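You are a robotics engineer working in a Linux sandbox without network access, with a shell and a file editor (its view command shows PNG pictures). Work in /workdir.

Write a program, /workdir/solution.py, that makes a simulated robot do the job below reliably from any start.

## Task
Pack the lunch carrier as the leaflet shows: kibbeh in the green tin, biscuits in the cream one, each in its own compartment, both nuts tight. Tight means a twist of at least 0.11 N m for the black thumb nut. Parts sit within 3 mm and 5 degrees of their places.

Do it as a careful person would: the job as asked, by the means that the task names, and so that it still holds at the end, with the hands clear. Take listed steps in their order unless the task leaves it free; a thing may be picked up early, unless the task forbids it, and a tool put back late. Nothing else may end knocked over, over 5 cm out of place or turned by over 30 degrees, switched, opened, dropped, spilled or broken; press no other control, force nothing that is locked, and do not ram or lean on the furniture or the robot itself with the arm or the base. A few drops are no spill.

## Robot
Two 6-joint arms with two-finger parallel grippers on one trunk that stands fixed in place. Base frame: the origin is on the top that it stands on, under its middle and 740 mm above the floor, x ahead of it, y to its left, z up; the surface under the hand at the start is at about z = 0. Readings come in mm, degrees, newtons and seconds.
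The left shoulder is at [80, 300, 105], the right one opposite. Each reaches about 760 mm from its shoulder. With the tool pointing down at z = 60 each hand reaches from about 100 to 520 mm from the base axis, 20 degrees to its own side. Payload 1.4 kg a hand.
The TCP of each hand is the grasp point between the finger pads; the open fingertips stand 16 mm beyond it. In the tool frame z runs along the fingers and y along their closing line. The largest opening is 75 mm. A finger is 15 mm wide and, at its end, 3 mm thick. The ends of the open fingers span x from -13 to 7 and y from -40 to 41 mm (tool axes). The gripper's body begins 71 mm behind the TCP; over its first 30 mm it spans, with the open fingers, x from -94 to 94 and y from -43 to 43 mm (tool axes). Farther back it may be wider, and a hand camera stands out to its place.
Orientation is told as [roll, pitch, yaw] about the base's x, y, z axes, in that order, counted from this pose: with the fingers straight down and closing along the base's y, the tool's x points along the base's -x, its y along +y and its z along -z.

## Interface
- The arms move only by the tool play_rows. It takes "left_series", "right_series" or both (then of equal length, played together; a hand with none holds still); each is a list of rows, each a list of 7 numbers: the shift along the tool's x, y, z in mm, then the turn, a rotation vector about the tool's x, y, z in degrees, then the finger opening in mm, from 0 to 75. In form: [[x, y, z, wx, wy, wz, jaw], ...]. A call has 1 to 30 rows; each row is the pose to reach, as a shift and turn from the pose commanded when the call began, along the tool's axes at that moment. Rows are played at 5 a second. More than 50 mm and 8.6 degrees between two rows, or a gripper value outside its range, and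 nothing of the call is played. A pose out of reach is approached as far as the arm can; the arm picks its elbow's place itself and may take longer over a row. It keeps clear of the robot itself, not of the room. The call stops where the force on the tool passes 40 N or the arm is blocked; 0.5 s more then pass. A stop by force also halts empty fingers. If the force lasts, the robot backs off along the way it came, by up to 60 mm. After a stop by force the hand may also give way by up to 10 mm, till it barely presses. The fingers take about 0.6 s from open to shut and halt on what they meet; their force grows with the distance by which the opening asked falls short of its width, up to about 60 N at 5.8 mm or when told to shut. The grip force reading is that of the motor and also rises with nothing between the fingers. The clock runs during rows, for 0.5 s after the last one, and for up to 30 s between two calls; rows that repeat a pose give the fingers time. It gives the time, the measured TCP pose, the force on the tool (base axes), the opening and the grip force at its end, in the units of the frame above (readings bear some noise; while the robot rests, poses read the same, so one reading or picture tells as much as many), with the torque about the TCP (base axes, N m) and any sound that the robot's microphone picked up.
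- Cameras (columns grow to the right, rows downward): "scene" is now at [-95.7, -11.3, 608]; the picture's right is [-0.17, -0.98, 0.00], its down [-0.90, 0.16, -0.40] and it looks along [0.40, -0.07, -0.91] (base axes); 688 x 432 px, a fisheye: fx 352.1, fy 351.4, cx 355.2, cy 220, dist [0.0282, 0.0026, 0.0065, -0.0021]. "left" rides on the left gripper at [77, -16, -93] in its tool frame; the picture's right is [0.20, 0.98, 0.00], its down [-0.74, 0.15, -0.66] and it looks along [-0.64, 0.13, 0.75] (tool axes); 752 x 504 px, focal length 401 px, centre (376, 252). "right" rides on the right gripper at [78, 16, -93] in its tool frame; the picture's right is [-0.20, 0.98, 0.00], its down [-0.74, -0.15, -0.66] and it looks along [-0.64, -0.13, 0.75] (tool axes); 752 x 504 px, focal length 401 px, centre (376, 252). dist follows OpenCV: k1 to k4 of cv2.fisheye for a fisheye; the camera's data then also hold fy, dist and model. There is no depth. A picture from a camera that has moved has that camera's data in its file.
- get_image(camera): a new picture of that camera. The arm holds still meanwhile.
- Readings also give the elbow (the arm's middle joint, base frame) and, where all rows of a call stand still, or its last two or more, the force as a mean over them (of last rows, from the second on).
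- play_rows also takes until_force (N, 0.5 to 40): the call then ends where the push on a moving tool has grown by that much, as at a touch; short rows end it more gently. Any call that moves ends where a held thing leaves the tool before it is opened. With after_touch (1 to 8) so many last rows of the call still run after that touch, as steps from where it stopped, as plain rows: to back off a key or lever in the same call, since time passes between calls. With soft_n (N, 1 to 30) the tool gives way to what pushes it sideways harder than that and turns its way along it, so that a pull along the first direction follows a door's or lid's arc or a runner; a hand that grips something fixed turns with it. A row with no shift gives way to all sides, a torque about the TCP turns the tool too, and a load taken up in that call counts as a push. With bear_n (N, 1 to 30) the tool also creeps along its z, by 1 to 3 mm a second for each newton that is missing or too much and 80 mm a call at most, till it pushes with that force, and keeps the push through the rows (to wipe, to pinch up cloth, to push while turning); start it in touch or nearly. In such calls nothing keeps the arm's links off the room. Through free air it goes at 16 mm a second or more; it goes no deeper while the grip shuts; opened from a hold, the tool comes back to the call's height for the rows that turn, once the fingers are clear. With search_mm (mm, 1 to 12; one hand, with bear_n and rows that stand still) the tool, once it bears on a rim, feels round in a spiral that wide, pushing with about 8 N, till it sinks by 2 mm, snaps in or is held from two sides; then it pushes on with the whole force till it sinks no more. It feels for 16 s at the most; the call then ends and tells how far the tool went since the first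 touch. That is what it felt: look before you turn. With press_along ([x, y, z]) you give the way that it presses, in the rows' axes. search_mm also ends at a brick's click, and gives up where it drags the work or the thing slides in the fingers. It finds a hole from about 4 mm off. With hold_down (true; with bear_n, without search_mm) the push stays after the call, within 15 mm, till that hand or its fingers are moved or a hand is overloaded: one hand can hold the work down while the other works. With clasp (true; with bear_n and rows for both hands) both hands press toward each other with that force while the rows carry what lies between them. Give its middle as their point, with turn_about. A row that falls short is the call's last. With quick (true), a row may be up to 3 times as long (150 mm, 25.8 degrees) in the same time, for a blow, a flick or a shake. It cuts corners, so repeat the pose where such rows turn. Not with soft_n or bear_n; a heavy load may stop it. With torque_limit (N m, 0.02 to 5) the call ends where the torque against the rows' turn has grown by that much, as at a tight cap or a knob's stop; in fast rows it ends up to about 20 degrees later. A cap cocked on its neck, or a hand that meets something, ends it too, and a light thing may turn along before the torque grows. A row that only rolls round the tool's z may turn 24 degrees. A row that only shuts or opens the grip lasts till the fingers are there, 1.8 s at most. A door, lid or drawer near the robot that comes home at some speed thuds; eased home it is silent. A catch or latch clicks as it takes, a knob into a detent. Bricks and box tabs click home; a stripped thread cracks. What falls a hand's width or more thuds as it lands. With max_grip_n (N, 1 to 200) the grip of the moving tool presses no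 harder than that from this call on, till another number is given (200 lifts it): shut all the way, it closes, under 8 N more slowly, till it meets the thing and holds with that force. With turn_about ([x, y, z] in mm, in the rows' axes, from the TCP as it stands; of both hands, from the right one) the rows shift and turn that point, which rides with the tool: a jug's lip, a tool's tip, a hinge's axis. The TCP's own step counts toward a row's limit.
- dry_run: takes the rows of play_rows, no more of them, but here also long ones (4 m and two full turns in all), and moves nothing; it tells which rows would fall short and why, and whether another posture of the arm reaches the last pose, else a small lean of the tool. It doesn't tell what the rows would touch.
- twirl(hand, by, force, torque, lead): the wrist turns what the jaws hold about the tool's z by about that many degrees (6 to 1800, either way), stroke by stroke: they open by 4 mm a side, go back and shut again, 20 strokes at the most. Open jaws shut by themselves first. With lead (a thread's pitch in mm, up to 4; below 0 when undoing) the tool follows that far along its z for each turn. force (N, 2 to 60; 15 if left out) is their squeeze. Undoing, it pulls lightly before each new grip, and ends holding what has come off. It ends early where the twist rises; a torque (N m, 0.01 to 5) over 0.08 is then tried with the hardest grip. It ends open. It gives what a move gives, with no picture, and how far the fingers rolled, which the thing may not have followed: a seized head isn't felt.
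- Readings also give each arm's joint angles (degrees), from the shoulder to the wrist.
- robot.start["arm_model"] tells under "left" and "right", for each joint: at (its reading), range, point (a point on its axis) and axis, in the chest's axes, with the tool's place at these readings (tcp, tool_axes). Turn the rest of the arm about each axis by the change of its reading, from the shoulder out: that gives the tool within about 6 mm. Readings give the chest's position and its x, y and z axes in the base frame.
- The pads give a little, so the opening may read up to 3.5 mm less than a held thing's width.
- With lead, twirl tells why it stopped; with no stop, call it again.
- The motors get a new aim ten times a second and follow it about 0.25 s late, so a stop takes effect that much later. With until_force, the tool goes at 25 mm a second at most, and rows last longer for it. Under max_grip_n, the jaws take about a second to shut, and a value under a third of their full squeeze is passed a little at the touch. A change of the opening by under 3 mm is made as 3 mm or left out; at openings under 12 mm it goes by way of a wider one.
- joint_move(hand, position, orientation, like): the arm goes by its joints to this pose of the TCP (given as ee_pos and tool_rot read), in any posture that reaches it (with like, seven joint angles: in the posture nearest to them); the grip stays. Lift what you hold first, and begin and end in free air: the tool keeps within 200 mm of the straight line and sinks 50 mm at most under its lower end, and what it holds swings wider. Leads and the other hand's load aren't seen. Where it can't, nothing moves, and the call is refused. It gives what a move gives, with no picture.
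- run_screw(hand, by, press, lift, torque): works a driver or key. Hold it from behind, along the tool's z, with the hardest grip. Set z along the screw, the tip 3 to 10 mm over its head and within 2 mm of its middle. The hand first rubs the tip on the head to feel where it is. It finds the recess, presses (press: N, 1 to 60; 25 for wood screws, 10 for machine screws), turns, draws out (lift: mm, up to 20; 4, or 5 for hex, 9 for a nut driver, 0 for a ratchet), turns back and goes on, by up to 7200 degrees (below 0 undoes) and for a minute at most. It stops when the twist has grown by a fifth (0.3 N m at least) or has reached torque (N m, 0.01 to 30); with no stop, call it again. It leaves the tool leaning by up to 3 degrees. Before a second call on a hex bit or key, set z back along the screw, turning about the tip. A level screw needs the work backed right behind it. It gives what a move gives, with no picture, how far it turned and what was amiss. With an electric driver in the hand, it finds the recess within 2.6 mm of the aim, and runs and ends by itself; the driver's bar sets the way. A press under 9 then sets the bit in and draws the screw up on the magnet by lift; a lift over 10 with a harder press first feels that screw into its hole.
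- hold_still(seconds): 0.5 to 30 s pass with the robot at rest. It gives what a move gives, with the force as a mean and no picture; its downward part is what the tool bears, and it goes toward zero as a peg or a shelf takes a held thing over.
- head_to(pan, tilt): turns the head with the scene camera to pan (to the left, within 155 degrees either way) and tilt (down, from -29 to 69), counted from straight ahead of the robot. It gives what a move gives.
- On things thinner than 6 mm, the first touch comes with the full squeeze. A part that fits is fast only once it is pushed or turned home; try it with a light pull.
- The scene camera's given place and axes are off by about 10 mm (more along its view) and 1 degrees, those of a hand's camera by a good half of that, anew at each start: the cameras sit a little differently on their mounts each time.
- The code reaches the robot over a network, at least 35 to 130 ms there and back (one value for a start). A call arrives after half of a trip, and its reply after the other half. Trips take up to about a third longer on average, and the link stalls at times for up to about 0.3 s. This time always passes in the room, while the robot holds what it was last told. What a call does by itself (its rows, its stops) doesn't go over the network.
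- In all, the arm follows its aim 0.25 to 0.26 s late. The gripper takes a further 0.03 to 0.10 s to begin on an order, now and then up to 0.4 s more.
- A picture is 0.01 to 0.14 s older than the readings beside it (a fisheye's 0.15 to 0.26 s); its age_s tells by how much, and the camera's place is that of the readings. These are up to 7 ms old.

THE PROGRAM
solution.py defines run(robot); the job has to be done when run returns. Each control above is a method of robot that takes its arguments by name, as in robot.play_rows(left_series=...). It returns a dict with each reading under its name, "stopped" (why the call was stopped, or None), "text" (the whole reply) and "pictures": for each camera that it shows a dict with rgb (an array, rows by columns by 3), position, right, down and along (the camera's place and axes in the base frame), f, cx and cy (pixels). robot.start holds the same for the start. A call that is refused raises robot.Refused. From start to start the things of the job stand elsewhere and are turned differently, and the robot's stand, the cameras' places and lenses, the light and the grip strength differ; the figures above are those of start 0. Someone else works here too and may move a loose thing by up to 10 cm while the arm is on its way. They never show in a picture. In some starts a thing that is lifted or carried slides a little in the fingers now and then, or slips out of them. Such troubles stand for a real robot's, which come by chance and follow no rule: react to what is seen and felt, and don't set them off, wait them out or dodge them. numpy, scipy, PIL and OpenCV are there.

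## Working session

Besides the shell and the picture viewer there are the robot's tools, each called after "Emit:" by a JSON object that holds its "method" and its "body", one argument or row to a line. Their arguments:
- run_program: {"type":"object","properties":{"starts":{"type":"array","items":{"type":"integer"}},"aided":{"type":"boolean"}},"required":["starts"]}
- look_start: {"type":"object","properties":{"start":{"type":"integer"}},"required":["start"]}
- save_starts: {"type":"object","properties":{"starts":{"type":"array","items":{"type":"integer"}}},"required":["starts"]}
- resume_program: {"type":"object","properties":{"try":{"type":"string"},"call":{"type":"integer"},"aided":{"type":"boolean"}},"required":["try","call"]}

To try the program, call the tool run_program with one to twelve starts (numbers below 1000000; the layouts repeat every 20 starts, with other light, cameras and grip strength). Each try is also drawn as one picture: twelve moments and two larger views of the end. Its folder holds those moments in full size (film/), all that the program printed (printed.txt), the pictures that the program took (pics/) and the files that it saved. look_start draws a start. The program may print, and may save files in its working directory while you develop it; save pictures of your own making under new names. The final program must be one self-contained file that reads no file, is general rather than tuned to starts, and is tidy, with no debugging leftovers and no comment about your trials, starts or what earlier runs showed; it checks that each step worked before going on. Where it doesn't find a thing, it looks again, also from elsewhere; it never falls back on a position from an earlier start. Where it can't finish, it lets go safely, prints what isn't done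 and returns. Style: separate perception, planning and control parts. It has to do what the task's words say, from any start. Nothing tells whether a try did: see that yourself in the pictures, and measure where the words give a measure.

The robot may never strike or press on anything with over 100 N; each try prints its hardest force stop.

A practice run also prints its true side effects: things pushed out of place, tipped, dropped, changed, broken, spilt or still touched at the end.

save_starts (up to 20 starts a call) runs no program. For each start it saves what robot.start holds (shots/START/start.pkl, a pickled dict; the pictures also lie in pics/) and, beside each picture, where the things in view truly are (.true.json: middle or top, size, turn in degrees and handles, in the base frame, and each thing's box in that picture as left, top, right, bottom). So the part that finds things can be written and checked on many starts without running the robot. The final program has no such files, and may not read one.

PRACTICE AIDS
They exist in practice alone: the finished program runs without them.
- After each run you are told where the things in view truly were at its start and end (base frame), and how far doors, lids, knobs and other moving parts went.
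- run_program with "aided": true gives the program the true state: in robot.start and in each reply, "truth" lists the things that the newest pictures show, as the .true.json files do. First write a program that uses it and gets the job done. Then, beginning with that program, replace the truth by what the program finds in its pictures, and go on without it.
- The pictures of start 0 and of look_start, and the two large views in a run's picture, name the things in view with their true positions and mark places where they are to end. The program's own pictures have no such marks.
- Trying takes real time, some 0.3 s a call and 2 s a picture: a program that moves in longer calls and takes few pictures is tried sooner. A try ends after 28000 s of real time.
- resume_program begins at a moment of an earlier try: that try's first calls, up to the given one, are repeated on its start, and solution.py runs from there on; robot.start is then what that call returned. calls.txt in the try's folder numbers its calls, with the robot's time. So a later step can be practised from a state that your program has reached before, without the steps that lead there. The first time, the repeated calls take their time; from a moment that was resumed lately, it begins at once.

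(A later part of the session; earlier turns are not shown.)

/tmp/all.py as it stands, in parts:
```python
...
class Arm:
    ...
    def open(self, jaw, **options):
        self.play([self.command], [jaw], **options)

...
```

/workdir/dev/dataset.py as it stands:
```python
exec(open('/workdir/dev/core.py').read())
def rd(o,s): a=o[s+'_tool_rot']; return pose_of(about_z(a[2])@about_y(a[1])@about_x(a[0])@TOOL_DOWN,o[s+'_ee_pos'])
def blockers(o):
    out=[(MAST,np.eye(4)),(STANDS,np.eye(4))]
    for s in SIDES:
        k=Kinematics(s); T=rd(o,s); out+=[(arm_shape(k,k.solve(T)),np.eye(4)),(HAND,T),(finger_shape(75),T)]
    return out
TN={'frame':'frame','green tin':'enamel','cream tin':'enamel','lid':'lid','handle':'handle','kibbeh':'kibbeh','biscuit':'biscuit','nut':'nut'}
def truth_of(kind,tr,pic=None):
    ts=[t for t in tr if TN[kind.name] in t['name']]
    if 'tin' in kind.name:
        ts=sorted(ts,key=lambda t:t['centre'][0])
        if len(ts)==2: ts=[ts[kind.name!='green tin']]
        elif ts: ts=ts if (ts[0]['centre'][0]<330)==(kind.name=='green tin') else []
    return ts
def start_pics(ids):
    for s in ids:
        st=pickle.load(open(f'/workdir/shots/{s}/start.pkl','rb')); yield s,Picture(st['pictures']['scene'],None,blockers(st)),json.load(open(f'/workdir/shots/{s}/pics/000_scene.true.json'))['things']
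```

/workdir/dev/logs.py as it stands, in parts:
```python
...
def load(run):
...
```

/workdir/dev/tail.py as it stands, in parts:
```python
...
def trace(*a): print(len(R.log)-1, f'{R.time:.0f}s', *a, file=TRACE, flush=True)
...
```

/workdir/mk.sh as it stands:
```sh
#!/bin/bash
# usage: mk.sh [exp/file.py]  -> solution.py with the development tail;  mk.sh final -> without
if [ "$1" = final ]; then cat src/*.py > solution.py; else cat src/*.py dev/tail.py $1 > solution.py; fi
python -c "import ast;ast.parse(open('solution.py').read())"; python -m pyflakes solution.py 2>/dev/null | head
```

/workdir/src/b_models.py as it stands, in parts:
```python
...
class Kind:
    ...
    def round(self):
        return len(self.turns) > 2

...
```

```bash
cd /workdir && cat exp/f1.py dev/mkresume.py dev/tr.sh; ls runs | tail -12; tail -40 runs/034_start5/trace.txt | cut -c1-220
```

```text
def experiment(R):
    job = Job(R); restore(job, SNAP); job.pack(); f = job.fastener; A, B = job.scene.carrier.seats[-2:]
    f.approach(A); f.run_down(1.5); f.withdraw()
    for seat in (B, A, B):
        f.approach(seat); f.run_down(-9); arm = f.arm; snap('snug'); f.measure(); arm.grip(HANDLING[NUT]); y0 = f.threading.yaws[0]; p = seat.thing.pose[:3, 3].copy(); fy = None
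        for k in range(1, 25):
            arm.sweep([f.tool_at(p, y0-4*k)], f.lags[0]); o = R.log[-1]['out']; R.get_image(camera='scene'); n = min(R.things('nut'), key=lambda x: length(x['centre']-p)); Fr = R.things('frame')[0]
            trace('STEP', 4*k, o[arm.side+'_moment'], o[arm.side+'_force'], 'lag', round(arm.lag[5]-f.lags[0][5], 1), n['centre'], n['yaw'], Fr['centre'][:2], Fr['yaw'], o.get('heard'))
            fy = Fr['yaw'] if fy is None else fy
            if abs(wrap(Fr['yaw']-fy)) > 5: break
        arm.open(36); f.swing_back(); f.measure(); f.withdraw()
    job.crew.park()
# usage: mkresume.py RUN [call] exp.py : builds solution.py with SNAP embedded; lists snapshots without a call
import sys,pickle,base64,os,numpy as np
F,S=pickle.load(open(f'/workdir/runs/{sys.argv[1]}/fits.pkl','rb'))
if len(sys.argv)<3: print([(k,v['name']) for k,v in S.items()]); sys.exit()
s=S[int(sys.argv[2])]; s['clutter']=s['clutter'].astype(np.float32)
open('/tmp/res.py','w').write(f"\nSNAP = {base64.b64encode(pickle.dumps(s))!r}\n"+open(sys.argv[3]).read()); os.system('cd /workdir; ./mk.sh /tmp/res.py')
#!/bin/bash
# usage: tr.sh RUN from to
awk -v a=$2 -v b=$3 '$1>=a && $1<=b && $1+0==$1' /workdir/runs/$1/trace.txt | sed -E 's/ [0-9]+s / /; s/ +/ /g; s/\[ /[/g' | cut -c1-${4:-170}
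031_start14
031_start2
031_start6
031_start8
032_start7
033_start0
033_start13
033_start14
033_start2
033_start5
033_start8
034_start5
342 1560s measure h-1.76 off[5.4 0.1 0.9] black[283.0, 17.0, 107.0]y-69.0 lunch[294.0, 94.0, 56.0]y-98.0
343 1561s grip jaw0 gap24.1 f54.4
345 1562s STEP 4 [-0.3, -0.13, 0.11] [-2.3, 2.6, 0.1] lag -1.4 [283.0, 17.0, 107.0] -72.0 [294.0, 94.0] -98.0 None
347 1562s STEP 8 [0.0, 0.24, 0.15] [2.5, -1.5, 4.6] lag -1.5 [283.0, 17.0, 107.0] -77.0 [294.0, 94.0] -98.0 None
349 1563s STEP 12 [-0.2, 0.25, 0.21] [2.4, -3.2, 4.1] lag -1.6 [283.0, 17.0, 107.0] -81.0 [294.0, 94.0] -98.0 None
351 1564s STEP 16 [-0.2, 0.09, 0.24] [0.9, -1.5, 4.2] lag -1.8 [283.0, 17.0, 107.0] -85.0 [294.0, 94.0] -98.0 None
353 1565s STEP 20 [0.05, -0.16, 0.19] [-1.1, -0.3, 1.7] lag -1.8 [283.0, 17.0, 107.0] -89.0 [294.0, 94.0] -98.0 None
355 1566s STEP 24 [-0.01, 0.11, 0.16] [1.7, -3.5, 4.8] lag -1.9 [283.0, 17.0, 107.0] -93.0 [294.0, 94.0] -98.0 None
357 1566s STEP 28 [-0.21, 0.0, 0.19] [0.3, -0.1, 0.6] lag -2.1 [283.0, 17.0, 107.0] -97.0 [294.0, 94.0] -98.0 None
359 1567s STEP 32 [0.04, -0.22, 0.22] [-2.5, 1.6, -1.0] lag -2.4 [283.0, 17.0, 107.0] -100.0 [294.0, 94.0] -98.0 None
361 1568s STEP 36 [0.01, 0.13, 0.26] [1.3, -3.3, 3.7] lag -2.4 [283.0, 17.0, 107.0] -104.0 [294.0, 94.0] -98.0 None
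363 1569s STEP 40 [0.16, -0.16, 0.26] [0.4, -3.8, 4.9] lag -2.4 [283.0, 17.0, 107.0] -109.0 [294.0, 94.0] -98.0 None
365 1570s STEP 44 [0.11, -0.04, 0.27] [1.1, -3.0, 3.7] lag -2.3 [283.0, 17.0, 107.0] -113.0 [294.0, 94.0] -98.0 None
367 1570s STEP 48 [0.13, -0.15, 0.39] [-3.0, 0.5, 0.0] lag -2.7 [282.0, 17.0, 107.0] -116.0 [294.0, 94.0] -99.0 None
369 1571s STEP 52 [0.11, -0.36, 0.37] [-2.8, 1.0, 0.8] lag -3.0 [282.0, 18.0, 107.0] -120.0 [294.0, 95.0] -99.0 None
371 1572s STEP 56 [0.04, -0.25, 0.33] [-2.7, -0.4, 0.6] lag -3.0 [281.0, 19.0, 107.0] -124.0 [294.0, 95.0] -100.0 None
373 1573s STEP 60 [0.08, -0.35, 0.44] [-4.3, 0.6, 2.4] lag -3.3 [280.0, 19.0, 107.0] -127.0 [295.0, 96.0] -101.0 None
375 1574s STEP 64 [0.17, -0.11, 0.38] [-0.5, -2.5, 5.3] lag -2.9 [280.0, 20.0, 107.0] -131.0 [295.0, 96.0] -102.0 None
377 1575s STEP 68 [0.1, -0.08, 0.51] [-1.2, -2.1, 5.8] lag -3.8 [279.0, 20.0, 107.0] -134.0 [295.0, 96.0] -102.0 None
379 1575s STEP 72 [-0.08, -0.26, 0.33] [-1.6, -0.8, 5.3] lag -2.8 [278.0, 23.0, 107.0] -139.0 [298.0, 99.0] -105.0 None
383 1580s  fit69 measure m0.25 frame err[ 0.7 -4.   1.3] y7.2 t0.5/0 nut err[ 9.8 -6.   2. ] t0.5/0
383 1580s TROUBLE measure Trouble('the carrier is not where it was')
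383 1580s Traceback (most recent call last):
  File "solution.py", line 2288, in run
    try: (globals().get('experiment') or _run)(R)
         ~~~~~~~~~~~~~~~~~~~~~~~~~~~~~~~~~~~~~^^^
  File "solution.py", line 2304, in experiment
    arm.open(36); f.swing_back(); f.measure(); f.withdraw()
                                  ~~~~~~~~~^^
  File "solution.py", line 2247, in g
    try: r = f(self, *a, **k)
             ~^^^^^^^^^^^^^^^
  File "solution.py", line 2086, in measure
    self.packer.measure_carrier(self.arm.look())
    ~~~~~~~~~~~~~~~~~~~~~~~~~~~^^^^^^^^^^^^^^^^^
  File "solution.py", line 1967, in measure_carrier
    raise Trouble("the carrier is not where it was")
<run_path>.Trouble: the carrier is not where it was

383 1580s END real 2602s cpu 18s
```

```bash
cd /workdir && ls runs/034_start5 && grep -E "measure h|approach" runs/034_start5/trace.txt | cut -c1-170; cat runs/034_start5/printed.txt | tail -20 | cut -c1-600
```

```text
calls.txt
film
film.png
fits.pkl
log.pkl
pics
printed.txt
solution.py
trace.txt
110 1113s approach fasten
113 1118s measure h6.31 off[-2.7  1.8 26.7] black[308.0, 174.0, 113.0]y179.0 lunch[294.0, 97.0, 56.0]y-100.0
121 1123s measure h6.37 off[ 0.4 -0.8  9.7] black[308.0, 174.0, 113.0]y179.0 lunch[294.0, 97.0, 56.0]y-100.0
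127 1134s approach left lean15 x16 lags [-0.4 -1.1  0.6 -0.1  0.1 -0.1] [-0.4 -0.2  1.2  0.3  0.   0.4]
129 1135s measure h6.37 off[ 0.1 -0.6 -0.8] black[308.0, 174.0, 113.0]y179.0 lunch[294.0, 97.0, 56.0]y-100.0
135 1146s measure h5.88 off[-0.1  0.1  0.8] black[308.0, 174.0, 113.0]y60.0 lunch[294.0, 97.0, 56.0]y-100.0
141 1158s measure h5.70 off[ 0.6 -0.4 -0.3] black[308.0, 174.0, 113.0]y-60.0 lunch[294.0, 97.0, 56.0]y-100.0
147 1171s measure h5.49 off[0.8 0.2 0.1] black[308.0, 174.0, 112.0]y180.0 lunch[294.0, 97.0, 56.0]y-100.0
153 1184s measure h4.00 off[ 0.7 -0.7  0.9] black[308.0, 174.0, 112.0]y60.0 lunch[295.0, 97.0, 56.0]y-100.0
159 1196s measure h4.52 off[-0.6 -0.   0.5] black[308.0, 174.0, 112.0]y-60.0 lunch[295.0, 97.0, 56.0]y-100.0
165 1209s measure h3.78 off[ 1.5 -0.1  0.1] black[308.0, 174.0, 111.0]y-179.0 lunch[295.0, 97.0, 56.0]y-100.0
171 1222s measure h3.98 off[-0.4 -0.5  0.6] black[308.0, 174.0, 111.0]y61.0 lunch[295.0, 98.0, 56.0]y-99.0
177 1234s measure h3.92 off[-0.4 -0.3  0.9] black[308.0, 175.0, 111.0]y-58.0 lunch[295.0, 98.0, 56.0]y-100.0
183 1246s measure h4.10 off[0.3 0.8 0. ] black[308.0, 175.0, 110.0]y-178.0 lunch[295.0, 98.0, 56.0]y-100.0
189 1258s measure h2.58 off[-1.  -0.2 -0.3] black[308.0, 175.0, 110.0]y62.0 lunch[295.0, 98.0, 56.0]y-100.0
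195 1271s measure h1.62 off[-0.9 -1.2  0.3] black[308.0, 176.0, 110.0]y-57.0 lunch[295.0, 99.0, 56.0]y-99.0
201 1283s measure h1.70 off[-1.  -0.1  0.4] black[308.0, 176.0, 109.0]y-175.0 lunch[295.0, 99.0, 56.0]y-100.0
207 1294s measure h0.50 off[-1.1  0.2  0.1] black[308.0, 176.0, 109.0]y67.0 lunch[296.0, 99.0, 56.0]y-100.0
208 1295s approach fasten
211 1299s measure h4.51 off[-1.8  5.  23.1] black[283.0, 22.0, 113.0]y7.0 lunch[296.0, 99.0, 56.0]y-100.0
218 1305s measure h4.41 off[ 0.2 -0.3 10.7] black[283.0, 22.0, 113.0]y7.0 lunch[296.0, 99.0, 56.0]y-100.0
224 1315s approach left lean15 x16 lags [ 0.8 -0.4  1.3  0.2 -0.2  0. ] [ 0.5 -0.4  0.9  0.  -0.1  0.3]
226 1316s measure h4.22 off[ 0.3 -0.9  0.1] black[283.0, 22.0, 113.0]y7.0 lunch[296.0, 99.0, 56.0]y-100.0
232 1328s measure h4.03 off[-0.4 -0.5 -0.3] black[283.0, 22.0, 113.0]y-112.0 lunch[295.0, 99.0, 56.0]y-99.0
238 1342s measure h3.78 off[2.6 0.3 1.5] black[283.0, 21.0, 113.0]y128.0 lunch[295.0, 98.0, 56.0]y-98.0
244 1354s measure h3.39 off[ 1.3  0.5 -0. ] black[283.0, 20.0, 112.0]y8.0 lunch[295.0, 98.0, 56.0]y-98.0
250 1367s measure h3.09 off[1.8 1.  0.1] black[284.0, 20.0, 112.0]y-111.0 lunch[295.0, 97.0, 56.0]y-98.0
256 1379s measure h2.67 off[1.9 0.1 0.7] black[284.0, 20.0, 112.0]y130.0 lunch[295.0, 97.0, 56.0]y-98.0
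262 1391s measure h2.30 off[1.7 1.5 0.1] black[284.0, 20.0, 111.0]y10.0 lunch[295.0, 97.0, 56.0]y-98.0
268 1404s measure h1.96 off[2.2 1.1 0.5] black[284.0, 20.0, 111.0]y-109.0 lunch[295.0, 97.0, 56.0]y-98.0
274 1417s measure h1.69 off[ 3.3  0.2 -0.2] black[284.0, 20.0, 111.0]y132.0 lunch[295.0, 97.0, 56.0]y-98.0
280 1430s measure h1.30 off[ 3.3  1.8 -0.3] black[284.0, 20.0, 110.0]y14.0 lunch[295.0, 97.0, 56.0]y-98.0
286 1443s measure h0.81 off[1.6 1.5 1.2] black[284.0, 20.0, 110.0]y-104.0 lunch[295.0, 97.0, 56.0]y-98.0
292 1455s measure h0.49 off[ 3.8  0.8 -0.4] black[284.0, 19.0, 110.0]y137.0 lunch[295.0, 97.0, 56.0]y-98.0
298 1468s measure h0.08 off[3.2 0.8 0.7] black[284.0, 19.0, 109.0]y18.0 lunch[295.0, 96.0, 56.0]y-98.0
304 1482s measure h-0.25 off[3.2 1.8 0.5] black[284.0, 19.0, 109.0]y-101.0 lunch[295.0, 96.0, 56.0]y-98.0
310 1494s measure h-0.49 off[ 3.2  0.4 -0. ] black[283.0, 18.0, 109.0]y140.0 lunch[294.0, 96.0, 56.0]y-98.0
316 1507s measure h-0.88 off[4.2 0.2 0.8] black[284.0, 18.0, 108.0]y21.0 lunch[294.0, 95.0, 56.0]y-98.0
322 1521s measure h-0.85 off[ 4.8  2.  -0.7] black[284.0, 18.0, 108.0]y-100.0 lunch[294.0, 95.0, 56.0]y-98.0
328 1534s measure h-1.59 off[5.  0.6 0.9] black[283.0, 17.0, 108.0]y140.0 lunch[294.0, 95.0, 56.0]y-98.0
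334 1547s measure h-1.91 off[4.4 1.  0.4] black[283.0, 17.0, 107.0]y20.0 lunch[294.0, 94.0, 56.0]y-98.0
340 1558s measure h-1.72 off[5.4 0.2 0.9] black[283.0, 17.0, 107.0]y-69.0 lunch[294.0, 94.0, 56.0]y-98.0
342 1560s measure h-1.76 off[5.4 0.1 0.9] black[283.0, 17.0, 107.0]y-69.0 lunch[294.0, 94.0, 56.0]y-98.0

  File "solution.py", line 2086, in measure
    self.packer.measure_carrier(self.arm.look())
    ~~~~~~~~~~~~~~~~~~~~~~~~~~~^^^^^^^^^^^^^^^^^
  File "solution.py", line 1967, in measure_carrier
    raise Trouble("the carrier is not where it was")
<run_path>.Trouble: the carrier is not where it was
```

```bash
cd /workdir && cat src/e_calibration.py
```

```text
# ======================================================================================
# Perception: finding the robot's own errors
# ======================================================================================

class FingerOutline:
    """The edges of the two fingers, in the axes of the hand camera as it was designed."""

    OUTER = [((5.72, 23.89, -52.58), (5.84, 10.03, -19.77)), ((5.63, 8.32, -16.61), (5.45, 4.27, 5.8)),
             ((4.42, 1.7, 14.77), (4.42, 0.7, 14.77))]
    INNER = [((1.36, 0.1, 13.74), (-5.55, 0.14, 13.77)), ((-14, -0.02, 4.9), (-53.37, 2.56, -38.7))]
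    radius = 60.0

    def __init__(self, side, gap):
        rows = []
        for line, end in itertools.product(self.OUTER + (self.INNER if gap > 50 else []), ENDS):
            start, stop = apply(inverse(nominal_camera_mount(side)), (np.array(line) + [0, gap / 2, 0]) * [1, end, 1])
            count = int(np.ceil(length(stop - start) / 2))
            rows += [(start + (index + 0.5) / count * (stop - start), (stop - start) / count) for index in range(count)]
        self.points, self.stretches = np.array(rows).transpose(1, 0, 2)
        self.middle = self.points.mean(0)

    def edges_seen_from(self, eye):
        return self.points - self.middle, self.stretches, np.ones(len(self.points), bool)

    def hides(self, eye, points, grow):
        return np.zeros(len(points), bool)


@dataclass
class Shot:
    """A hand camera's picture with the readings beside it."""
    data: dict
    reading: np.ndarray
    gap: float


class Calibration:
    """One arm's errors: the zeros of its joints, the place of its stand and the seat of its camera."""

    SIZES = np.array([0.5, 0.5, 0.5, 1.5, 1.5, 3.0, 4.0, 4.0, 4.0])
    MOUNT_DOUBT = doubt_of([4, 4, 8, 0.4, 0.4, 0.4])

    def __init__(self, side):
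        self.side = side
        self.kinematics = Kinematics(side)
        self.errors = np.zeros(len(self.SIZES))
        self.mount = nominal_camera_mount(side)
        self.home = None

    def pose_at(self, joints):
        """Where the tool truly is when the joints read this."""
        return shift(*self.errors[6:]) @ self.kinematics.forward(joints + self.errors[:6])

    def joints_for(self, pose):
        joints = self.kinematics.solve(shift(*-self.errors[6:]) @ pose)
        return None if joints is None else joints - self.errors[:6]

    def true_pose(self, reading):
        return self.pose_at(self.kinematics.solve(reading))

    def picture(self, shot):
        tool = self.true_pose(shot.reading)
        data = dict(shot.data, cx=shot.data["cx"] - 0.5, cy=shot.data["cy"] - 0.5)
        return Picture(data, tool @ self.mount, [(finger_shape(round(shot.gap)), tool)])

    def fit_mount(self, shots):
        """Finds the camera's seat from where it sees the fingers."""
        views = []
        for shot in shots:
            picture = self.picture(shot)
            picture.pose, picture.blockers = np.eye(4), []
            outline = FingerOutline(self.side, shot.gap)
            views.append((picture, Thing(types.SimpleNamespace(shape=outline), shift(*outline.middle))))
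        guesses = []
        for picture, fingers in views[:5]:
            arm = lever(fingers.shape.middle)
            fit(picture, [fingers], arm @ self.MOUNT_DOUBT @ arm.T)
            guesses.append(untwist(fingers.pose @ shift(*-fingers.shape.middle)))
        error = np.median(guesses, 0)
        for reach in (4, 3, 2):
            stiffness, pull = np.linalg.inv(self.MOUNT_DOUBT), np.zeros(6)
            for picture, fingers in views:
                fingers.pose = twist(error) @ shift(*fingers.shape.middle)
                arm = lever(fingers.shape.middle)
                doubt = arm @ self.MOUNT_DOUBT @ arm.T
                result = refine(picture, [fingers], [fingers.pose], doubt, reaches=(reach, reach))
                information = arm.T @ result.information @ arm * result.overall ** 2
                stiffness = stiffness + information
                pull += information @ untwist(fingers.pose @ shift(*-fingers.shape.middle))
            error = np.linalg.solve(stiffness, pull)
        self.mount = nominal_camera_mount(self.side) @ inverse(twist(error))


class Adjustment:
    """Finds the joint errors with which all sightings of the large things agree best."""

    WOBBLE = doubt_of([0.5, 0.5, 0.5, 0.25, 0.25, 0.25])

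    def __init__(self, calibrations):
        self.calibrations = calibrations
        self.sightings = []
        self.anchors = {}

    def observe(self, calibration, shot, things):
        """Fits the things that a shot shows well and solves anew; tells how many were seen."""
        picture = calibration.picture(shot)
        known = sum(sighting[0] is calibration for sighting in self.sightings)
        lean = 4 if known < 2 else 2.5
        before = len(self.sightings)
        for thing in things:
            if length(thing.middle - picture.eye) > 420 or share_in_view(picture, thing) < 0.7:
                continue
            seen = Thing(thing.kind, thing.pose)
            spread = 19 if known < 2 else 7 if thing in self.anchors else 13
            result = fit(picture, [seen], doubt_of([spread, spread, 6, lean, lean, 1 if thing.kind.round else 4]),
                         others=[other for other in things if other is not thing])
            if result.overall > 0.55 and has_its_colour(picture, seen):
                arm = lever(seen.pose[:3, 3] - picture.eye)
                doubt = 4 * result.doubt + arm @ self.WOBBLE @ arm.T + doubt_of([0] * 5 + [90 * thing.kind.round])
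                self.sightings.append((calibration, calibration.kinematics.solve(shot.reading), thing,
                                       inverse(picture.pose) @ seen.pose, np.linalg.inv(np.linalg.cholesky(doubt))))
                self.anchors.setdefault(thing, thing.pose)
        if len(self.sightings) > before:
            self.solve()
        return len(self.sightings) - before

    def solve(self):
        things = list(self.anchors)
        split = len(Calibration.SIZES) * len(self.calibrations)
        sizes = np.concatenate([Calibration.SIZES for _ in self.calibrations]
                               + [(20, 20, 0.2, 0.1, 0.1, 5) if thing.kind is FRAME else (20, 20, 6, 3, 3, 5)
                                  for thing in things])

        def residuals(values):
            for calibration, errors in zip(self.calibrations, values[:split].reshape(len(self.calibrations), -1)):
                calibration.errors = errors
            for thing, step in zip(things, values[split:].reshape(-1, 6)):
                thing.pose = nudged(self.anchors[thing], step)
            return np.concatenate([values / sizes] + [
                (calibration.pose_at(calibration.home) - calibration.kinematics.forward(calibration.home))[:3, 3] / 2.5
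                for calibration in self.calibrations] + [
                scale @ nudge_between(calibration.pose_at(joints) @ calibration.mount @ seen, thing.pose)
                for calibration, joints, thing, seen, scale in self.sightings])

        start = np.concatenate([calibration.errors for calibration in self.calibrations]
                               + [nudge_between(self.anchors[thing], thing.pose) for thing in things])
        residuals(least_squares(residuals, start, loss="soft_l1", f_scale=2.0, x_scale=sizes, max_nfev=15).x)
        for thing in things:
            thing.doubt = doubt_of([1.5, 1.5, 1.5, 0.5, 0.5, 0.5])


def head_correction(picture, things):
    """How the head camera truly sits, from where it sees things whose places are known."""
    copies = [Thing(thing.kind, thing.pose) for thing in things]
    arm = lever(copies[0].pose[:3, 3] - picture.eye)
    doubt = arm @ doubt_of([7, 7, 12, 0.8, 0.8, 0.8], picture.pose[:3, :3]) @ arm.T
    fit(picture, copies, doubt, [doubt_of([1, 1, 1, 0.3, 0.3, 0.5])] * (len(copies) - 1))
    return inverse(picture.pose) @ things[0].pose @ inverse(copies[0].pose) @ picture.pose
```

```bash
cd /workdir && cat > /tmp/h.py <<'E'
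import pickle,numpy as np
np.set_printoptions(suppress=True,precision=2,linewidth=200)
F,S=pickle.load(open('/workdir/runs/034_start5/fits.pkl','rb'))
for i,f in enumerate(F):
    if f['who']=='measure' and f['kinds'].count('nut')==2:
        fr=np.linalg.inv(f['after'][0]); L={k+str(n):(fr@T) for n,(k,T) in enumerate(zip(f['kinds'],f['after']))}
        print(i,f['call'],'lid',L['lid11'][:3,3],'han',L['handle12'][:3,3],np.degrees(L['handle12'][2,:2]),'A',L['nut13'][:3,3],'B',L['nut14'][:3,3],f['match'][-4:],f['evidence'][-4:].round())
E
python /tmp/h.py | cut -c1-220; cat dev/fits.py | head -30
```

```text
29 109 lid [ 0.55 -0.48 81.71] han [-0.67  0.6  92.64] [-0.02  0.54] A [ 78.07  -2.12 102.42] B [-78.    0.  103.9] [0.91 0.73 0.92 0.  ] [ 81. 170.  52.   0.]
30 113 lid [ 0.15 -0.08 82.11] han [-0.09  0.33 91.52] [0.04 2.24] A [ 78.05  -0.09 103.87] B [-78.01   0.   103.9 ] [0.95 0.65 0.89 0.  ] [39. 91. 49.  0.]
31 121 lid [ 0.19 -0.18 82.16] han [-0.61  0.07 91.31] [0.13 1.27] A [ 78.07  -0.08 103.85] B [-78.    0.  103.9] [0.86 0.58 0.89 0.  ] [22. 90. 53.  0.]
32 129 lid [ 0.07  0.03 82.29] han [-0.86  0.21 91.5 ] [-0.11  2.02] A [ 78.01  -0.18 103.72] B [-78.    0.  103.9] [0.89 0.64 0.88 0.  ] [29. 94. 54.  0.]
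33 135 lid [ 0.46 -0.09 82.18] han [-0.94  0.28 91.36] [0.08 2.13] A [ 78.25  -0.09 103.34] B [-78.    0.  103.9] [0.92 0.78 0.86 0.  ] [ 29. 100.  54.   0.]
34 141 lid [ 0.13 -0.12 82.19] han [-0.82  0.19 91.32] [-0.09  2.16] A [ 78.07  -0.21 102.89] B [-78.   -0.  103.9] [0.95 0.65 0.85 0.  ] [29. 92. 54.  0.]
35 147 lid [ 0.13 -0.   82.16] han [-0.36  0.27 91.48] [-0.24  1.87] A [ 78.03  -0.08 102.64] B [-78.    0.  103.9] [0.91 0.61 0.88 0.  ] [30. 92. 54.  0.]
36 153 lid [ 0.29 -0.32 81.93] han [-1.24  0.11 92.29] [-0.26 -1.12] A [ 78.13  -0.31 101.94] B [-78.   -0.  103.9] [0.95 0.57 0.86 0.  ] [ 26. 103.  54.   0.]
37 159 lid [ 0.12 -0.39 81.89] han [-0.75  0.48 91.84] [-0.5   1.81] A [ 78.02  -0.23 101.66] B [-78.    0.  103.9] [0.92 0.59 0.86 0.  ] [ 34. 102.  54.   0.]
38 165 lid [ 0.06 -0.33 81.9 ] han [-0.17  0.57 92.16] [-0.4   1.35] A [ 77.92  -0.17 101.38] B [-78.    0.  103.9] [0.88 0.52 0.88 0.  ] [ 30. 101.  54.   0.]
39 171 lid [ 0.33 -0.64 81.97] han [-0.96  0.1  91.45] [-0.12  1.96] A [ 78.03  -0.13 101.25] B [-78.    0.  103.9] [0.93 0.67 0.89 0.  ] [32. 99. 54.  0.]
40 177 lid [ 0.37 -0.44 82.04] han [-0.83  0.07 91.39] [-0.14  1.72] A [ 78.05  -0.26 101.11] B [-78.   -0.  103.9] [0.93 0.63 0.88 0.  ] [33. 92. 54.  0.]
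41 183 lid [ 0.1  -0.17 82.12] han [-0.14  0.11 91.53] [-0.51  1.37] A [ 77.82  -0.09 100.94] B [-78.    0.  103.9] [0.89 0.55 0.91 0.  ] [35. 91. 54.  0.]
42 189 lid [ 0.19 -0.38 81.91] han [-0.7   0.61 91.93] [-0.27  1.68] A [ 77.97  -0.19 100.11] B [-78.   -0.  103.9] [0.9  0.6  0.91 0.  ] [35. 99. 54.  0.]
43 195 lid [ 0.33 -0.31 81.79] han [-1.22  0.4  92.54] [-0.42  0.13] A [78.06 -0.33 99.58] B [-78.   -0.  103.9] [0.88 0.62 0.91 0.  ] [ 35. 100.  55.   0.]
44 201 lid [ 0.38 -0.41 81.68] han [-1.1   0.39 92.39] [-0.66  0.18] A [78.07 -0.35 99.17] B [-78.    0.  103.9] [0.88 0.61 0.9  0.  ] [35. 99. 54.  0.]
45 207 lid [ 0.44 -0.37 81.76] han [-1.25  0.69 92.12] [0.1  1.09] A [78.15 -0.35 98.74] B [-78.   -0.  103.9] [0.92 0.72 0.89 0.  ] [37. 97. 54.  0.]
46 211 lid [ 0.87  0.36 82.  ] han [-0.88  1.25 92.83] [-0.24  0.55] A [78.18 -0.15 99.23] B [-77.92  -0.48 103.65] [0.76 0.76 0.87 0.84] [108. 160.  41.  50.]
47 218 lid [ 1.18  0.27 82.02] han [-1.01  1.22 92.93] [-0.29  0.27] A [78.17 -0.17 99.36] B [-77.92  -0.53 103.72] [0.88 0.76 0.88 0.85] [112. 169.  43.  52.]
48 226 lid [ 1.08  0.54 81.85] han [-1.17  1.56 92.72] [-0.41  0.59] A [78.11 -0.24 99.08] B [-77.93  -0.21 103.46] [0.86 0.77 0.86 0.86] [111. 157.  45.  55.]
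49 232 lid [ 1.12  0.26 82.07] han [-1.15  1.33 92.99] [-0.44  0.48] A [78.18 -0.14 99.33] B [-77.99  -0.5  103.59] [0.86 0.77 0.87 0.86] [111. 157.  45.  55.]
50 238 lid [ 0.96  0.27 82.02] han [-1.29  1.34 92.94] [-0.38  0.45] A [78.28  0.12 99.22] B [-78.24  -0.73 103.21] [0.86 0.77 0.88 0.85] [115. 157.  45.  55.]
51 244 lid [ 1.1   0.21 81.97] han [-1.15  1.35 92.94] [-0.38  0.47] A [78.23  0.   99.23] B [-78.1   -0.63 102.82] [0.85 0.77 0.88 0.88] [113. 156.  44.  55.]
52 250 lid [ 1.22  0.23 81.96] han [-1.01  1.34 92.9 ] [-0.43  0.45] A [78.26  0.04 99.18] B [-78.01  -0.55 102.56] [0.85 0.78 0.88 0.88] [114. 155.  43.  55.]
53 256 lid [-0.23  0.64 82.23] han [-0.79  1.47 92.8 ] [-0.46  0.43] A [78.26  0.06 99.12] B [-77.82  -0.61 102.07] [0.58 0.79 0.85 0.89] [114. 157.  42.  55.]
54 262 lid [ 1.24  0.34 82.01] han [-0.96  1.46 92.99] [-0.43  0.47] A [78.2  -0.09 99.3 ] B [-78.    -0.61 101.86] [0.85 0.79 0.87 0.88] [115. 153.  44.  54.]
55 268 lid [ 1.26  0.35 81.99] han [-0.94  1.48 92.96] [-0.44  0.47] A [78.21 -0.08 99.27] B [-78.04  -0.64 101.49] [0.85 0.78 0.88 0.9 ] [114. 153.  43.  55.]
56 274 lid [ 1.28  0.36 82.  ] han [-0.79  1.47 92.95] [-0.46  0.54] A [78.22 -0.03 99.25] B [-78.05  -0.56 101.24] [0.83 0.79 0.88 0.86] [114. 152.  42.  55.]
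57 280 lid [ 1.07  0.43 82.04] han [-0.71  1.47 92.99] [-0.43  0.49] A [78.21 -0.13 99.34] B [-77.97  -0.56 100.84] [0.75 0.8  0.87 0.89] [119. 142.  45.  55.]
58 286 lid [ 1.16  0.58 81.75] han [-0.88  1.68 92.66] [-0.38  0.62] A [78.1  -0.33 99.05] B [-78.15  -0.29  99.95] [0.87 0.77 0.88 0.91] [113. 149.  43.  54.]
59 292 lid [ 1.25  0.57 81.79] han [-0.77  1.64 92.69] [-0.33  0.68] A [78.1  -0.29 99.2 ] B [-78.16  -0.34  99.6 ] [0.87 0.78 0.88 0.92] [115. 142.  42.  55.]
60 298 lid [ 1.34  0.51 81.76] han [-0.67  1.57 92.67] [-0.4   0.62] A [78.11 -0.37 99.07] B [-78.1   -0.23  99.25] [0.87 0.79 0.88 0.92] [115. 145.  44.  55.]
61 304 lid [ 1.4   0.47 81.78] han [-0.59  1.55 92.69] [-0.34  0.59] A [78.07 -0.36 99.18] B [-78.08  -0.32  98.87] [0.88 0.81 0.87 0.92] [114. 143.  42.  50.]
62 310 lid [ 1.29  0.47 81.82] han [-0.58  1.54 92.71] [-0.27  0.59] A [78.01 -0.57 99.18] B [-78.2   -0.29  98.56] [0.87 0.78 0.87 0.93] [113. 143.  44.  49.]
63 316 lid [ 1.32  0.6  81.8 ] han [-0.57  1.66 92.73] [-0.27  0.64] A [78.08 -0.39 99.14] B [-78.26  -0.36  98.19] [0.88 0.78 0.89 0.92] [113. 142.  44.  45.]
64 322 lid [ 0.62  0.4  82.45] han [-0.03  1.21 93.4 ] [-0.38  0.53] A [78.15 -0.32 99.93] B [-78.06  -0.48  99.05] [0.59 0.8  0.87 0.89] [116. 137.  44.  41.]
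65 328 lid [ 1.45  0.53 81.89] han [-0.32  1.57 92.86] [-0.23  0.56] A [78.04 -0.54 99.34] B [-78.3   -0.34  97.55] [0.86 0.81 0.88 0.93] [116. 137.  46.  42.]
66 334 lid [ 1.39  0.56 81.73] han [-0.34  1.62 92.71] [-0.13  0.54] A [78.07 -0.46 99.15] B [-78.37  -0.35  96.96] [0.86 0.81 0.87 0.91] [115. 138.  44.  43.]
67 340 lid [ 1.52  0.46 81.84] han [-0.32  1.41 93.08] [0.33 0.41] A [78.02 -0.48 98.99] B [-78.21  -0.25  96.9 ] [0.85 0.8  0.86 0.92] [116. 136.  40.  42.]
68 342 lid [ 1.55  0.46 81.81] han [-0.29  1.41 93.04] [0.29 0.4 ] A [78.03 -0.47 98.94] B [-78.19  -0.25  96.87] [0.86 0.8  0.85 0.93] [116. 137.  40.  42.]
69 383 lid [-0.46  0.1  81.92] han [ 0.37 -0.11 92.73] [0.24 1.93] A [78.13  0.21 99.87] B [-77.99  -0.02  97.62] [0.15 0.36 0.32 0.19] [117. 131.  43.  43.]
# usage: fits.py RUN cols N.. (overlay of logged fits; Nb = before the fit; Nf = full picture)
exec(open('/workdir/dev/dataset.py').read())
KN={k.name:k for k in KINDS}
def load_fits(run):
    return logs.load(run), *pickle.load(open(logs.rundir(run)+'/fits.pkl','rb'))
def revive(L,f,key='after'):
    p=list(L[f['call']]['out']['pictures'].values())[-1]; d=dict(p,rgb=logs.rgb(p))
    pic=Picture(d,f['pose']) if f['tool'] is None else Picture(dict(d,cx=d['cx']-.5,cy=d['cy']-.5),f['pose'],[(finger_shape(round(f['gap'])),f['tool'])])
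    return pic,[Thing(KN[k],T) for k,T in zip(f['kinds'],f[key])],[Thing(KN[k],T) for k,T in f['others']]
if __name__=='__main__' and sys.argv[0].endswith('fits.py'):
    L,F,S=load_fits(sys.argv[1]); cols=int(sys.argv[2]); ims=[]; n=len(sys.argv)-3
    for a in sys.argv[3:]:
        f=F[int(a.rstrip('bf'))]; pic,th,ot=revive(L,f,'before' if 'b' in a else 'after')
        ims.append(overlay(pic,th,ot,crop='f' not in a,size=(1300/cols,min(1300/cols*.75,900/((n+cols-1)//cols)))))
    sheet(ims,cols,sys.argv[3:])
```

```bash
cd /workdir && cat > dev/acceptstats.py <<'E'
# own match of the part just seated, in the picture taken after letting go
import pickle,numpy as np,glob,sys,collections
D=collections.defaultdict(list)
for pre in sys.argv[1:]:
  for d in sorted(glob.glob(f'/workdir/runs/{pre}*')):
    try: F,S=pickle.load(open(d+'/fits.pkl','rb'))
    except Exception: continue
    for f in F:
        if f['who']=='measure' and f['play']:
            for n,p in enumerate(f['play'],1):
                if abs(np.trace(p[:3,:3])-27)<1e-3: D[f['kinds'][n]].append(f"{f['match'][n]:.2f}/{f['evidence'][n]:.0f}")
for k,v in D.items(): print(k,' '.join(sorted(v)))
E
python dev/acceptstats.py 033 034; for r in 033_start0 033_start13 033_start14 033_start2 033_start5 033_start8 034_start5; do grep -E "TROUBLE|!!" runs/$r/trace.txt | cut -c1-200 | sed "s/^/$r /"; done
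```

```text
green tin 0.76/318 0.77/339 0.78/341 0.81/330 0.81/334 0.82/320
kibbeh 0.44/23 0.44/39 0.50/21 0.50/38 0.56/21 0.56/22 0.57/23 0.57/38 0.59/25 0.60/42 0.71/27 0.73/39 0.76/25 0.77/21 0.79/22 0.80/24 0.81/25 0.83/19 0.83/25 0.85/23 0.87/39 0.88/23 0.90/25 0.92/17
cream tin 0.65/264 0.75/279 0.78/345 0.80/330 0.81/338 0.83/345
biscuit 0.49/22 0.50/35 0.51/22 0.52/33 0.53/20 0.62/32 0.65/23 0.65/25 0.65/27 0.67/31 0.67/33 0.69/16 0.69/36 0.73/12 0.75/18 0.79/13
lid 0.68/133 0.77/120 0.78/121
handle 0.59/78 0.63/90 0.66/79 0.68/73 0.72/75
nut 0.64/51 0.71/51 0.72/45 0.72/47 0.79/47 0.82/45 0.92/52
033_start0 294 395s TROUBLE advance Trouble('the kibbeh has moved')
033_start0 300 410s TROUBLE advance Trouble('the kibbeh is not where it was')
033_start0 467 593s TROUBLE seat Trouble('the biscuit has slid in the fingers')
033_start0 473 598s TROUBLE seat Trouble('the biscuit has slid in the fingers')
033_start0 479 607s TROUBLE seat Trouble('the biscuit has left the fingers')
033_start0 550 691s !! {'stopped': 'stopped in row 8 (right hand): the held thing left the tool; the commanded pose is now the measured one'}
033_start0 550 691s TROUBLE seat Halt('stopped in row 8 (right hand): the held thing left the tool; the commanded pose is now the measured one')
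033_start0 585 737s TROUBLE seat Trouble('the biscuit has left the fingers')
033_start13 204 293s !! {'left hand out of reach, approached as far as the arm can': "row 1 (row 1: the arm would meet the robot's body; short by 3.0 mm and 0.0 degrees)"}
033_start13 204 293s TROUBLE descend Halt("left hand out of reach, approached as far as the arm can: row 1 (row 1: the arm would meet the robot's body; short by 3.0 mm and 0.0 degrees)")
033_start13 500 629s TROUBLE seat Trouble('the biscuit has slid in the fingers')
033_start13 594 720s TROUBLE seat Trouble('the biscuit has slid in the fingers')
033_start13 600 728s TROUBLE seat Trouble('the biscuit has slid in the fingers')
033_start13 606 733s TROUBLE seat Trouble('the biscuit has slid in the fingers')
033_start13 612 742s TROUBLE seat Trouble('the biscuit has slid in the fingers')
033_start13 618 750s TROUBLE seat Trouble('the biscuit has left the fingers')
033_start14 137 216s TROUBLE advance Trouble('the kibbeh is not where it was')
033_start14 441 591s TROUBLE seat Trouble('the biscuit has slid in the fingers')
033_start14 532 688s TROUBLE seat Trouble('the biscuit has slid in the fingers')
033_start14 538 696s TROUBLE seat Trouble('the biscuit has left the fingers')
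033_start14 655 842s TROUBLE seat Trouble('the biscuit has slid in the fingers')
033_start14 672 856s TROUBLE seat Trouble('the biscuit has slid in the fingers')
033_start14 735 944s TROUBLE seat Trouble('the biscuit has left the fingers')
033_start2 584 657s TROUBLE seat Trouble('the biscuit has left the fingers')
033_start2 864 934s TROUBLE seat Trouble('the handle has slid in the fingers')
033_start2 959 1020s TROUBLE seat Trouble('the handle has slid in the fingers')
033_start2 990 1051s TROUBLE seat Trouble('the handle does not sit as it should')
033_start2 1146 1208s TROUBLE seat Trouble('the handle does not sit as it should')
033_start5 255 340s TROUBLE advance Trouble('the fingers met something above the kibbeh')
033_start5 261 354s TROUBLE choose Trouble('neither arm can get hold of the kibbeh')
033_start5 612 747s TROUBLE seat Trouble('the biscuit has slid in the fingers')
033_start5 628 763s TROUBLE seat Trouble('the biscuit has slid in the fingers')
033_start8 685 754s TROUBLE seat Trouble('the biscuit has left the fingers')
033_start8 696 762s TROUBLE seat Trouble('the biscuit has slid in the fingers')
033_start8 702 768s TROUBLE seat Trouble('the biscuit has slid in the fingers')
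033_start8 758 830s TROUBLE seat Trouble('the biscuit has slid in the fingers')
033_start8 770 840s TROUBLE seat Trouble('the biscuit has left the fingers')
034_start5 336 1553s !! {'stopped': 'stopped in row 12 (left hand): the torque grew by the amount asked; the commanded pose is now the measured one'}
034_start5 383 1580s TROUBLE measure Trouble('the carrier is not where it was')
```

```bash
cd /workdir && dev/tr.sh 033_start2 975 1010 200; echo; dev/tr.sh 033_start2 1135 1160 200; echo; dev/tr.sh 033_start0 540 566 200;  dev/tr.sh 033_start5 250 275 200
```

```text
978 descend left 0.0 err[0.2 -0.4 0. 0. -0.1 -0.2]
980 fit663 follow_held m0.61 handle err[1.7 2.1 0.1] y-0.3 t0.6/0
980 fit664 follow_held m0.61 handle err[1.7 2.1 0.1] y-0.3 t0.6/0
980 fit665 follow_held m0.57 handle err[0.3 3.1 -0.7] y-0.2 t5.0/0
980 fit666 follow_held m0.61 handle err[0.2 2.9 2.8] y-1.0 t5.0/0
980 fit667 follow_held m0.55 handle err[2.6 2.7 -4.9] y1.5 t10.9/0
980 fit668 follow_held m0.50 handle err[2.4 0.8 4.8] y-1.2 t11.3/0
980 fit669 follow_held m0.45 handle err[-2. 6.4 -4.4] y1.5 t18.0/0
980 fit670 follow_held m0.55 handle err[6.7 -3.4 7.1] y-2.2 t17.0/0
980 fit671 measure m0.83 frame err[2.4 0.6 0.3] y-0.0 t0.6/0 lid err[3.4 0.8 0.3] t0.8/0
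986 descend left 0.7 err[-0.2 -0.2 0.7 0.1 0.1 -0.1]
990 fit672 measure m0.76 frame err[2.5 1.5 0.4] y-0.2 t0.6/0 handle err[7.2 -1.4 -3.4] y-0.8 t0.6/0
990 accept [6.6 0.9 -3.8 0. 0.2 -0.7]
990 accept False
990 TROUBLE seat Trouble('the handle does not sit as it should')
992 take_stock nut err[-0.9 0.2 2.8] t0.4/0; nut err[11.8 -22.4 -9.9] t0.1/0; handle err[7.2 -1.4 -3.4] y-0.8 t0.6/0; frame err[1.7 0.6 0. ] y0.0 t0.0/0; green tin err[0.8 0.6 0. ] y0.0 t0.0/0; kibbeh
992 advance handle
992 choose left lean44 cost10.9 at[334.2 204.6 115.6]
995 fit674 fit_either_way m0.75 handle err[6.3 -2.5 -2.4] y-1.1 t0.9/0
995 fit675 fit_either_way m0.58 nut err[408.9 -94.2 -2.8] t0.7/0
995 fit676 fit_either_way m0.54 nut err[335.8 -178.8 -3.6] t0.4/0
995 fit677 fit_either_way m0.55 nut err[245.9 -262.1 -5.2] t0.5/0
995 fit678 fit_either_way m0.46 nut err[34.7 -133.9 -10.6] t0.6/0
995 choose left lean44 cost10.2 at[333.3 203.5 116.6]
998 fit679 follow m0.73 handle err[6.7 -2.5 -2. ] y-1.0 t0.8/0
1008 descend left 0.7 err[0.1 -0.1 0.7 -0.1 0.2 0.1]
1009 grip jaw0 gap14.7 f56.4

1136 fit841 follow_held m0.69 handle err[3.1 1.1 -0.3] y-0.7 t0.8/1
1136 fit842 follow_held m0.69 handle err[3.2 1.1 -0.3] y-0.7 t0.8/1
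1136 fit843 follow_held m0.61 handle err[4.5 1.5 -3. ] y1.5 t5.1/1
1136 fit844 follow_held m0.60 handle err[3. 0.5 1.7] y-1.6 t4.4/1
1136 fit845 follow_held m0.51 handle err[0.1 3.8 -4.2] y-0.7 t11.3/1
1136 fit846 follow_held m0.55 handle err[4.8 -0.5 2.9] y-0.9 t10.0/1
1136 fit847 follow_held m0.41 handle err[4.2 1.9 -5.8] y1.0 t18.6/1
1136 fit848 follow_held m0.52 handle err[8.4 -3.2 7.7] y-0.6 t18.1/1
1136 fit849 measure m0.79 frame err[2.7 1.1 0.3] y-0.5 t0.8/0 lid err[3.2 1. 0.5] t0.8/0
1142 descend left 0.8 err[0. -0.2 0.8 0.1 0.2 0.1]
1146 fit850 measure m0.78 frame err[2.3 1.9 0.3] y-0.6 t0.7/0 handle err[5.7 -0.8 -1.3] y-0.7 t1.4/0
1146 accept [3.9 -0.3 -1.5 -0.3 0.9 -0.1]
1146 accept False
1146 TROUBLE seat Trouble('the handle does not sit as it should')
1148 take_stock nut err[-0.9 0.2 2.8] t0.4/0; nut err[11.8 -22.4 -9.9] t0.1/0; handle err[5.7 -0.8 -1.3] y-0.7 t1.4/0; frame err[1.7 0.6 0. ] y-0.2 t0.0/0; green tin err[0.7 0.5 0. ] y-0.2 t0.0/0; kib
1148 advance handle
1148 choose left lean43 cost10.8 at[331.7 206.2 117.7]
1151 fit852 fit_either_way m0.72 handle err[7.1 -3.6 -3.2] y-0.6 t2.0/0
1151 fit853 fit_either_way m0.40 nut err[339.9 -176.6 -3.8] t0.8/0
1151 fit854 fit_either_way m0.53 nut err[34.1 -138.6 -7.4] t1.2/0
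1151 fit855 fit_either_way m0.42 nut err[412.1 -91.7 -2.4] t0.3/0
1151 fit856 fit_either_way m0.33 nut err[251.7 -262.4 -2.3] t0.7/0
1151 fit857 fit_either_way m0.53 nut err[140.9 -156.9 -11. ] t1.2/0
1151 choose left lean43 cost10.2 at[333.1 203.4 115.8]
1154 fit858 follow m0.72 handle err[6. -2.7 -2. ] y-0.6 t1.8/0

546 grip jaw31.5 gap32.1 f3.7
549 fit338 follow_held m0.67 biscuit err[0.1 -0. -0.4] t3.5/0
549 fit339 follow_held m0.67 biscuit err[0.3 0. -0.5] t3.3/0
549 fit340 follow_held m0.70 biscuit err[-0.2 -0.1 -0.1] t6.1/0
549 fit341 follow_held m0.60 biscuit err[0.4 -0.2 -0.9] t8.2/0
549 fit342 follow_held m0.69 biscuit err[-0.4 -0.2 0.1] t8.9/0
549 fit343 follow_held m0.78 biscuit err[0.1 -0.2 -1. ] t17.4/0
549 seat [-23. 23. 52.] heading-45
550 !! {'stopped': 'stopped in row 8 (right hand): the held thing left the tool; the commanded pose is now the measured one'}
550 TROUBLE seat Halt('stopped in row 8 (right hand): the held thing left the tool; the commanded pose is now the measured one')
553 fit344 follow_held m0.04 biscuit err[-7.3 35.9 114. ] t14.5/0
553 fit345 follow_held m0.07 biscuit err[-8.1 36. 112.9] t14.7/0
553 fit346 follow_held m0.05 biscuit err[-7.9 36.1 113.5] t10.4/0
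553 fit347 follow_held m0.04 biscuit err[-4.7 35.6 117.2] t19.8/0
553 fit348 follow_held m0.07 biscuit err[-7.4 36.2 113.2] t7.6/0
553 fit349 follow_held m0.23 biscuit err[2. 35.3 124.4] t26.3/0
553 fit350 follow_held m0.06 biscuit err[-7.3 36.2 113.2] t8.8/0
553 fit351 follow_held m0.23 biscuit err[1. 35.3 124.3] t33.2/0
555 take_stock lid err[-1.6 -2.4 -2.8] t1.1/0; handle err[-1.6 -1.9 -2. ] y-0.3 t0.8/0; biscuit err[-0.3 -3.7 -3.1] t0.1/0; biscuit err[0.5 -0.1 -1.4] t0.0/0; nut err[-1.4 -4.4 -4.6] t0.1/0; nut err[0
555 advance biscuit
555 choose right lean12 cost3.8 at[244.6 -123.2 18.2]
558 fit359 fit_either_way m0.78 biscuit err[0.1 0.2 0.3] t1.4/0
558 fit360 fit_either_way m0.78 biscuit err[-1.2 -0.2 0.1] t0.7/0
558 fit361 fit_either_way m0.00 lid err[-207. 404. -4.] t0.0/0
558 fit362 fit_either_way m0.32 lid err[-86.2 583.1 3.9] t1.5/0
558 fit363 fit_either_way m0.32 handle err[-190.6 240.1 -1.1] y-74.7 t0.1/0
558 fit364 fit_either_way m0.00 handle err[-41.3 384.6 -9. ] y36.6 t0.0/0
558 fit365 fit_either_way m0.24 handle err[16.1 121.4 -1.3] y-17.4 t2.3/0
558 fit366 fit_either_way m0.21 handle err[-112. 190.6 1.5] y88.9 t1.9/0
558 fit367 fit_either_way m0.37 handle err[25.1 642.3 -7.7] y45.5 t0.5/0
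558 fit368 fit_either_way m0.04 biscuit err[159.3 294.3 -49.8] t0.1/0
558 fit369 fit_either_way m0.00 biscuit err[99. 115. -48.] t0.0/0
558 fit370 fit_either_way m0.00 biscuit err[36. 121. -48.] t0.0/0
558 fit371 fit_either_way m0.06 biscuit err[41.5 57.2 -5.5] t0.1/0
558 fit372 fit_either_way m0.20 biscuit err[28.6 72.2 -8.1] t0.2/0
558 choose right lean12 cost3.4 at[246.1 -119.8 21.3]
561 fit373 follow m0.67 biscuit err[0.2 0.3 0.5] t1.0/0
255 descend left 5.0 err[-0.1 0.1 5. -0.1 -0.1 0. ]
255 TROUBLE advance Trouble('the fingers met something above the kibbeh')
258 take_stock cream tin err[1.5 2.5 -0.5] y0.6 t7.5/7; lid err[0.2 -2.5 -2.7] t0.6/0; handle err[0. -2.1 -2.4] y0.1 t0.5/0; biscuit err[-4.8 -1.8 6. ] t0.1/0; biscuit err[5.6 -0.4 3.3] t0.0/0; biscui
258 advance kibbeh
258 choose right lean24 cost4.7 at[328.9 -63.8 9.3]
261 fit162 fit_either_way m0.57 kibbeh err[10.8 -5.8 -12.5] t1.6/0
261 fit163 fit_either_way m0.63 kibbeh err[5.1 -1.8 -3.7] t99.4/0
261 fit164 fit_either_way m0.63 biscuit err[2.5 -0.7 -0.1] t0.7/0
261 fit165 fit_either_way m0.56 kibbeh err[9.4 -3. -6.4] t89.6/0
261 fit166 fit_either_way m0.42 handle err[-43.8 191.6 -6.2] y56.9 t1.4/0
261 fit167 fit_either_way m0.37 handle err[195. 221.7 0.2] y8.3 t2.7/0
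261 fit168 fit_either_way m0.30 handle err[113.7 119.8 -1.2] y59.8 t1.1/0
261 fit169 fit_either_way m0.03 biscuit err[31.3 -165.3 -3. ] t0.1/0
261 fit170 fit_either_way m0.23 biscuit err[39.5 -105.2 -0.8] t0.3/0
261 fit171 fit_either_way m0.20 biscuit err[147.3 -35. -5. ] t0.3/0
261 fit172 fit_either_way m0.15 biscuit err[123.6 -162.6 -11.2] t0.2/0
261 fit173 fit_either_way m0.18 biscuit err[38.1 78.6 -8.6] t0.8/0
261 TROUBLE choose Trouble('neither arm can get hold of the kibbeh')
263 take_stock cream tin err[1.5 2.5 -0.5] y0.6 t7.5/7; lid err[0.2 -2.5 -2.7] t0.6/0; handle err[0. -2.1 -2.4] y0.1 t0.5/0; biscuit err[-4.8 -1.8 6. ] t0.1/0; biscuit err[2.5 -0.7 -0.1] t0.0/0; biscu
263 advance kibbeh
263 choose right lean24 cost4.5 at[310.8 -60.2 16.1]
266 fit176 fit_either_way m0.97 kibbeh err[3.6 0.5 -2.1] t2.1/0
266 fit177 fit_either_way m0.76 kibbeh err[5.5 2. -4.9] t91.1/0
266 fit178 fit_either_way m0.62 biscuit err[2.5 -0.4 -0.5] t2.7/0
266 fit179 fit_either_way m0.61 kibbeh err[5.5 1.8 -4. ] t85.1/0
266 fit180 fit_either_way m0.35 cream tin err[28.5 -201.2 2.6] y-9.4 t0.8/7
266 fit181 fit_either_way m0.19 cream tin err[82.3 -214. -9. ] y-41.3 t0.6/0
266 fit182 fit_either_way m0.41 handle err[-105.7 286.6 -5.4] y-51.6 t1.5/0
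266 fit183 fit_either_way m0.29 handle err[-33.7 155.2 -0.7] y89.7 t2.4/0
266 fit184 fit_either_way m0.44 handle err[17.3 565.6 -13.3] y84.8 t2.5/0
266 fit185 fit_either_way m0.19 handle err[5. 200.2 -10.2] y-86.3 t1.5/0
266 fit186 fit_either_way m0.07 biscuit err[-27.9 77.1 -5.8] t0.2/0
266 fit187 fit_either_way m0.20 biscuit err[39.3 -116.6 -1.3] t1.1/0
266 fit188 fit_either_way m0.36 biscuit err[4.3 232.5 15.3] t0.9/0
266 fit189 fit_either_way m0.30 biscuit err[-3.5 -114.5 -1.4] t0.4/0
266 choose right lean24 cost4.2 at[310.6 -57.5 18.9]
269 fit190 follow m0.93 kibbeh err[3.6 1.2 -1.6] t1.4/0
```

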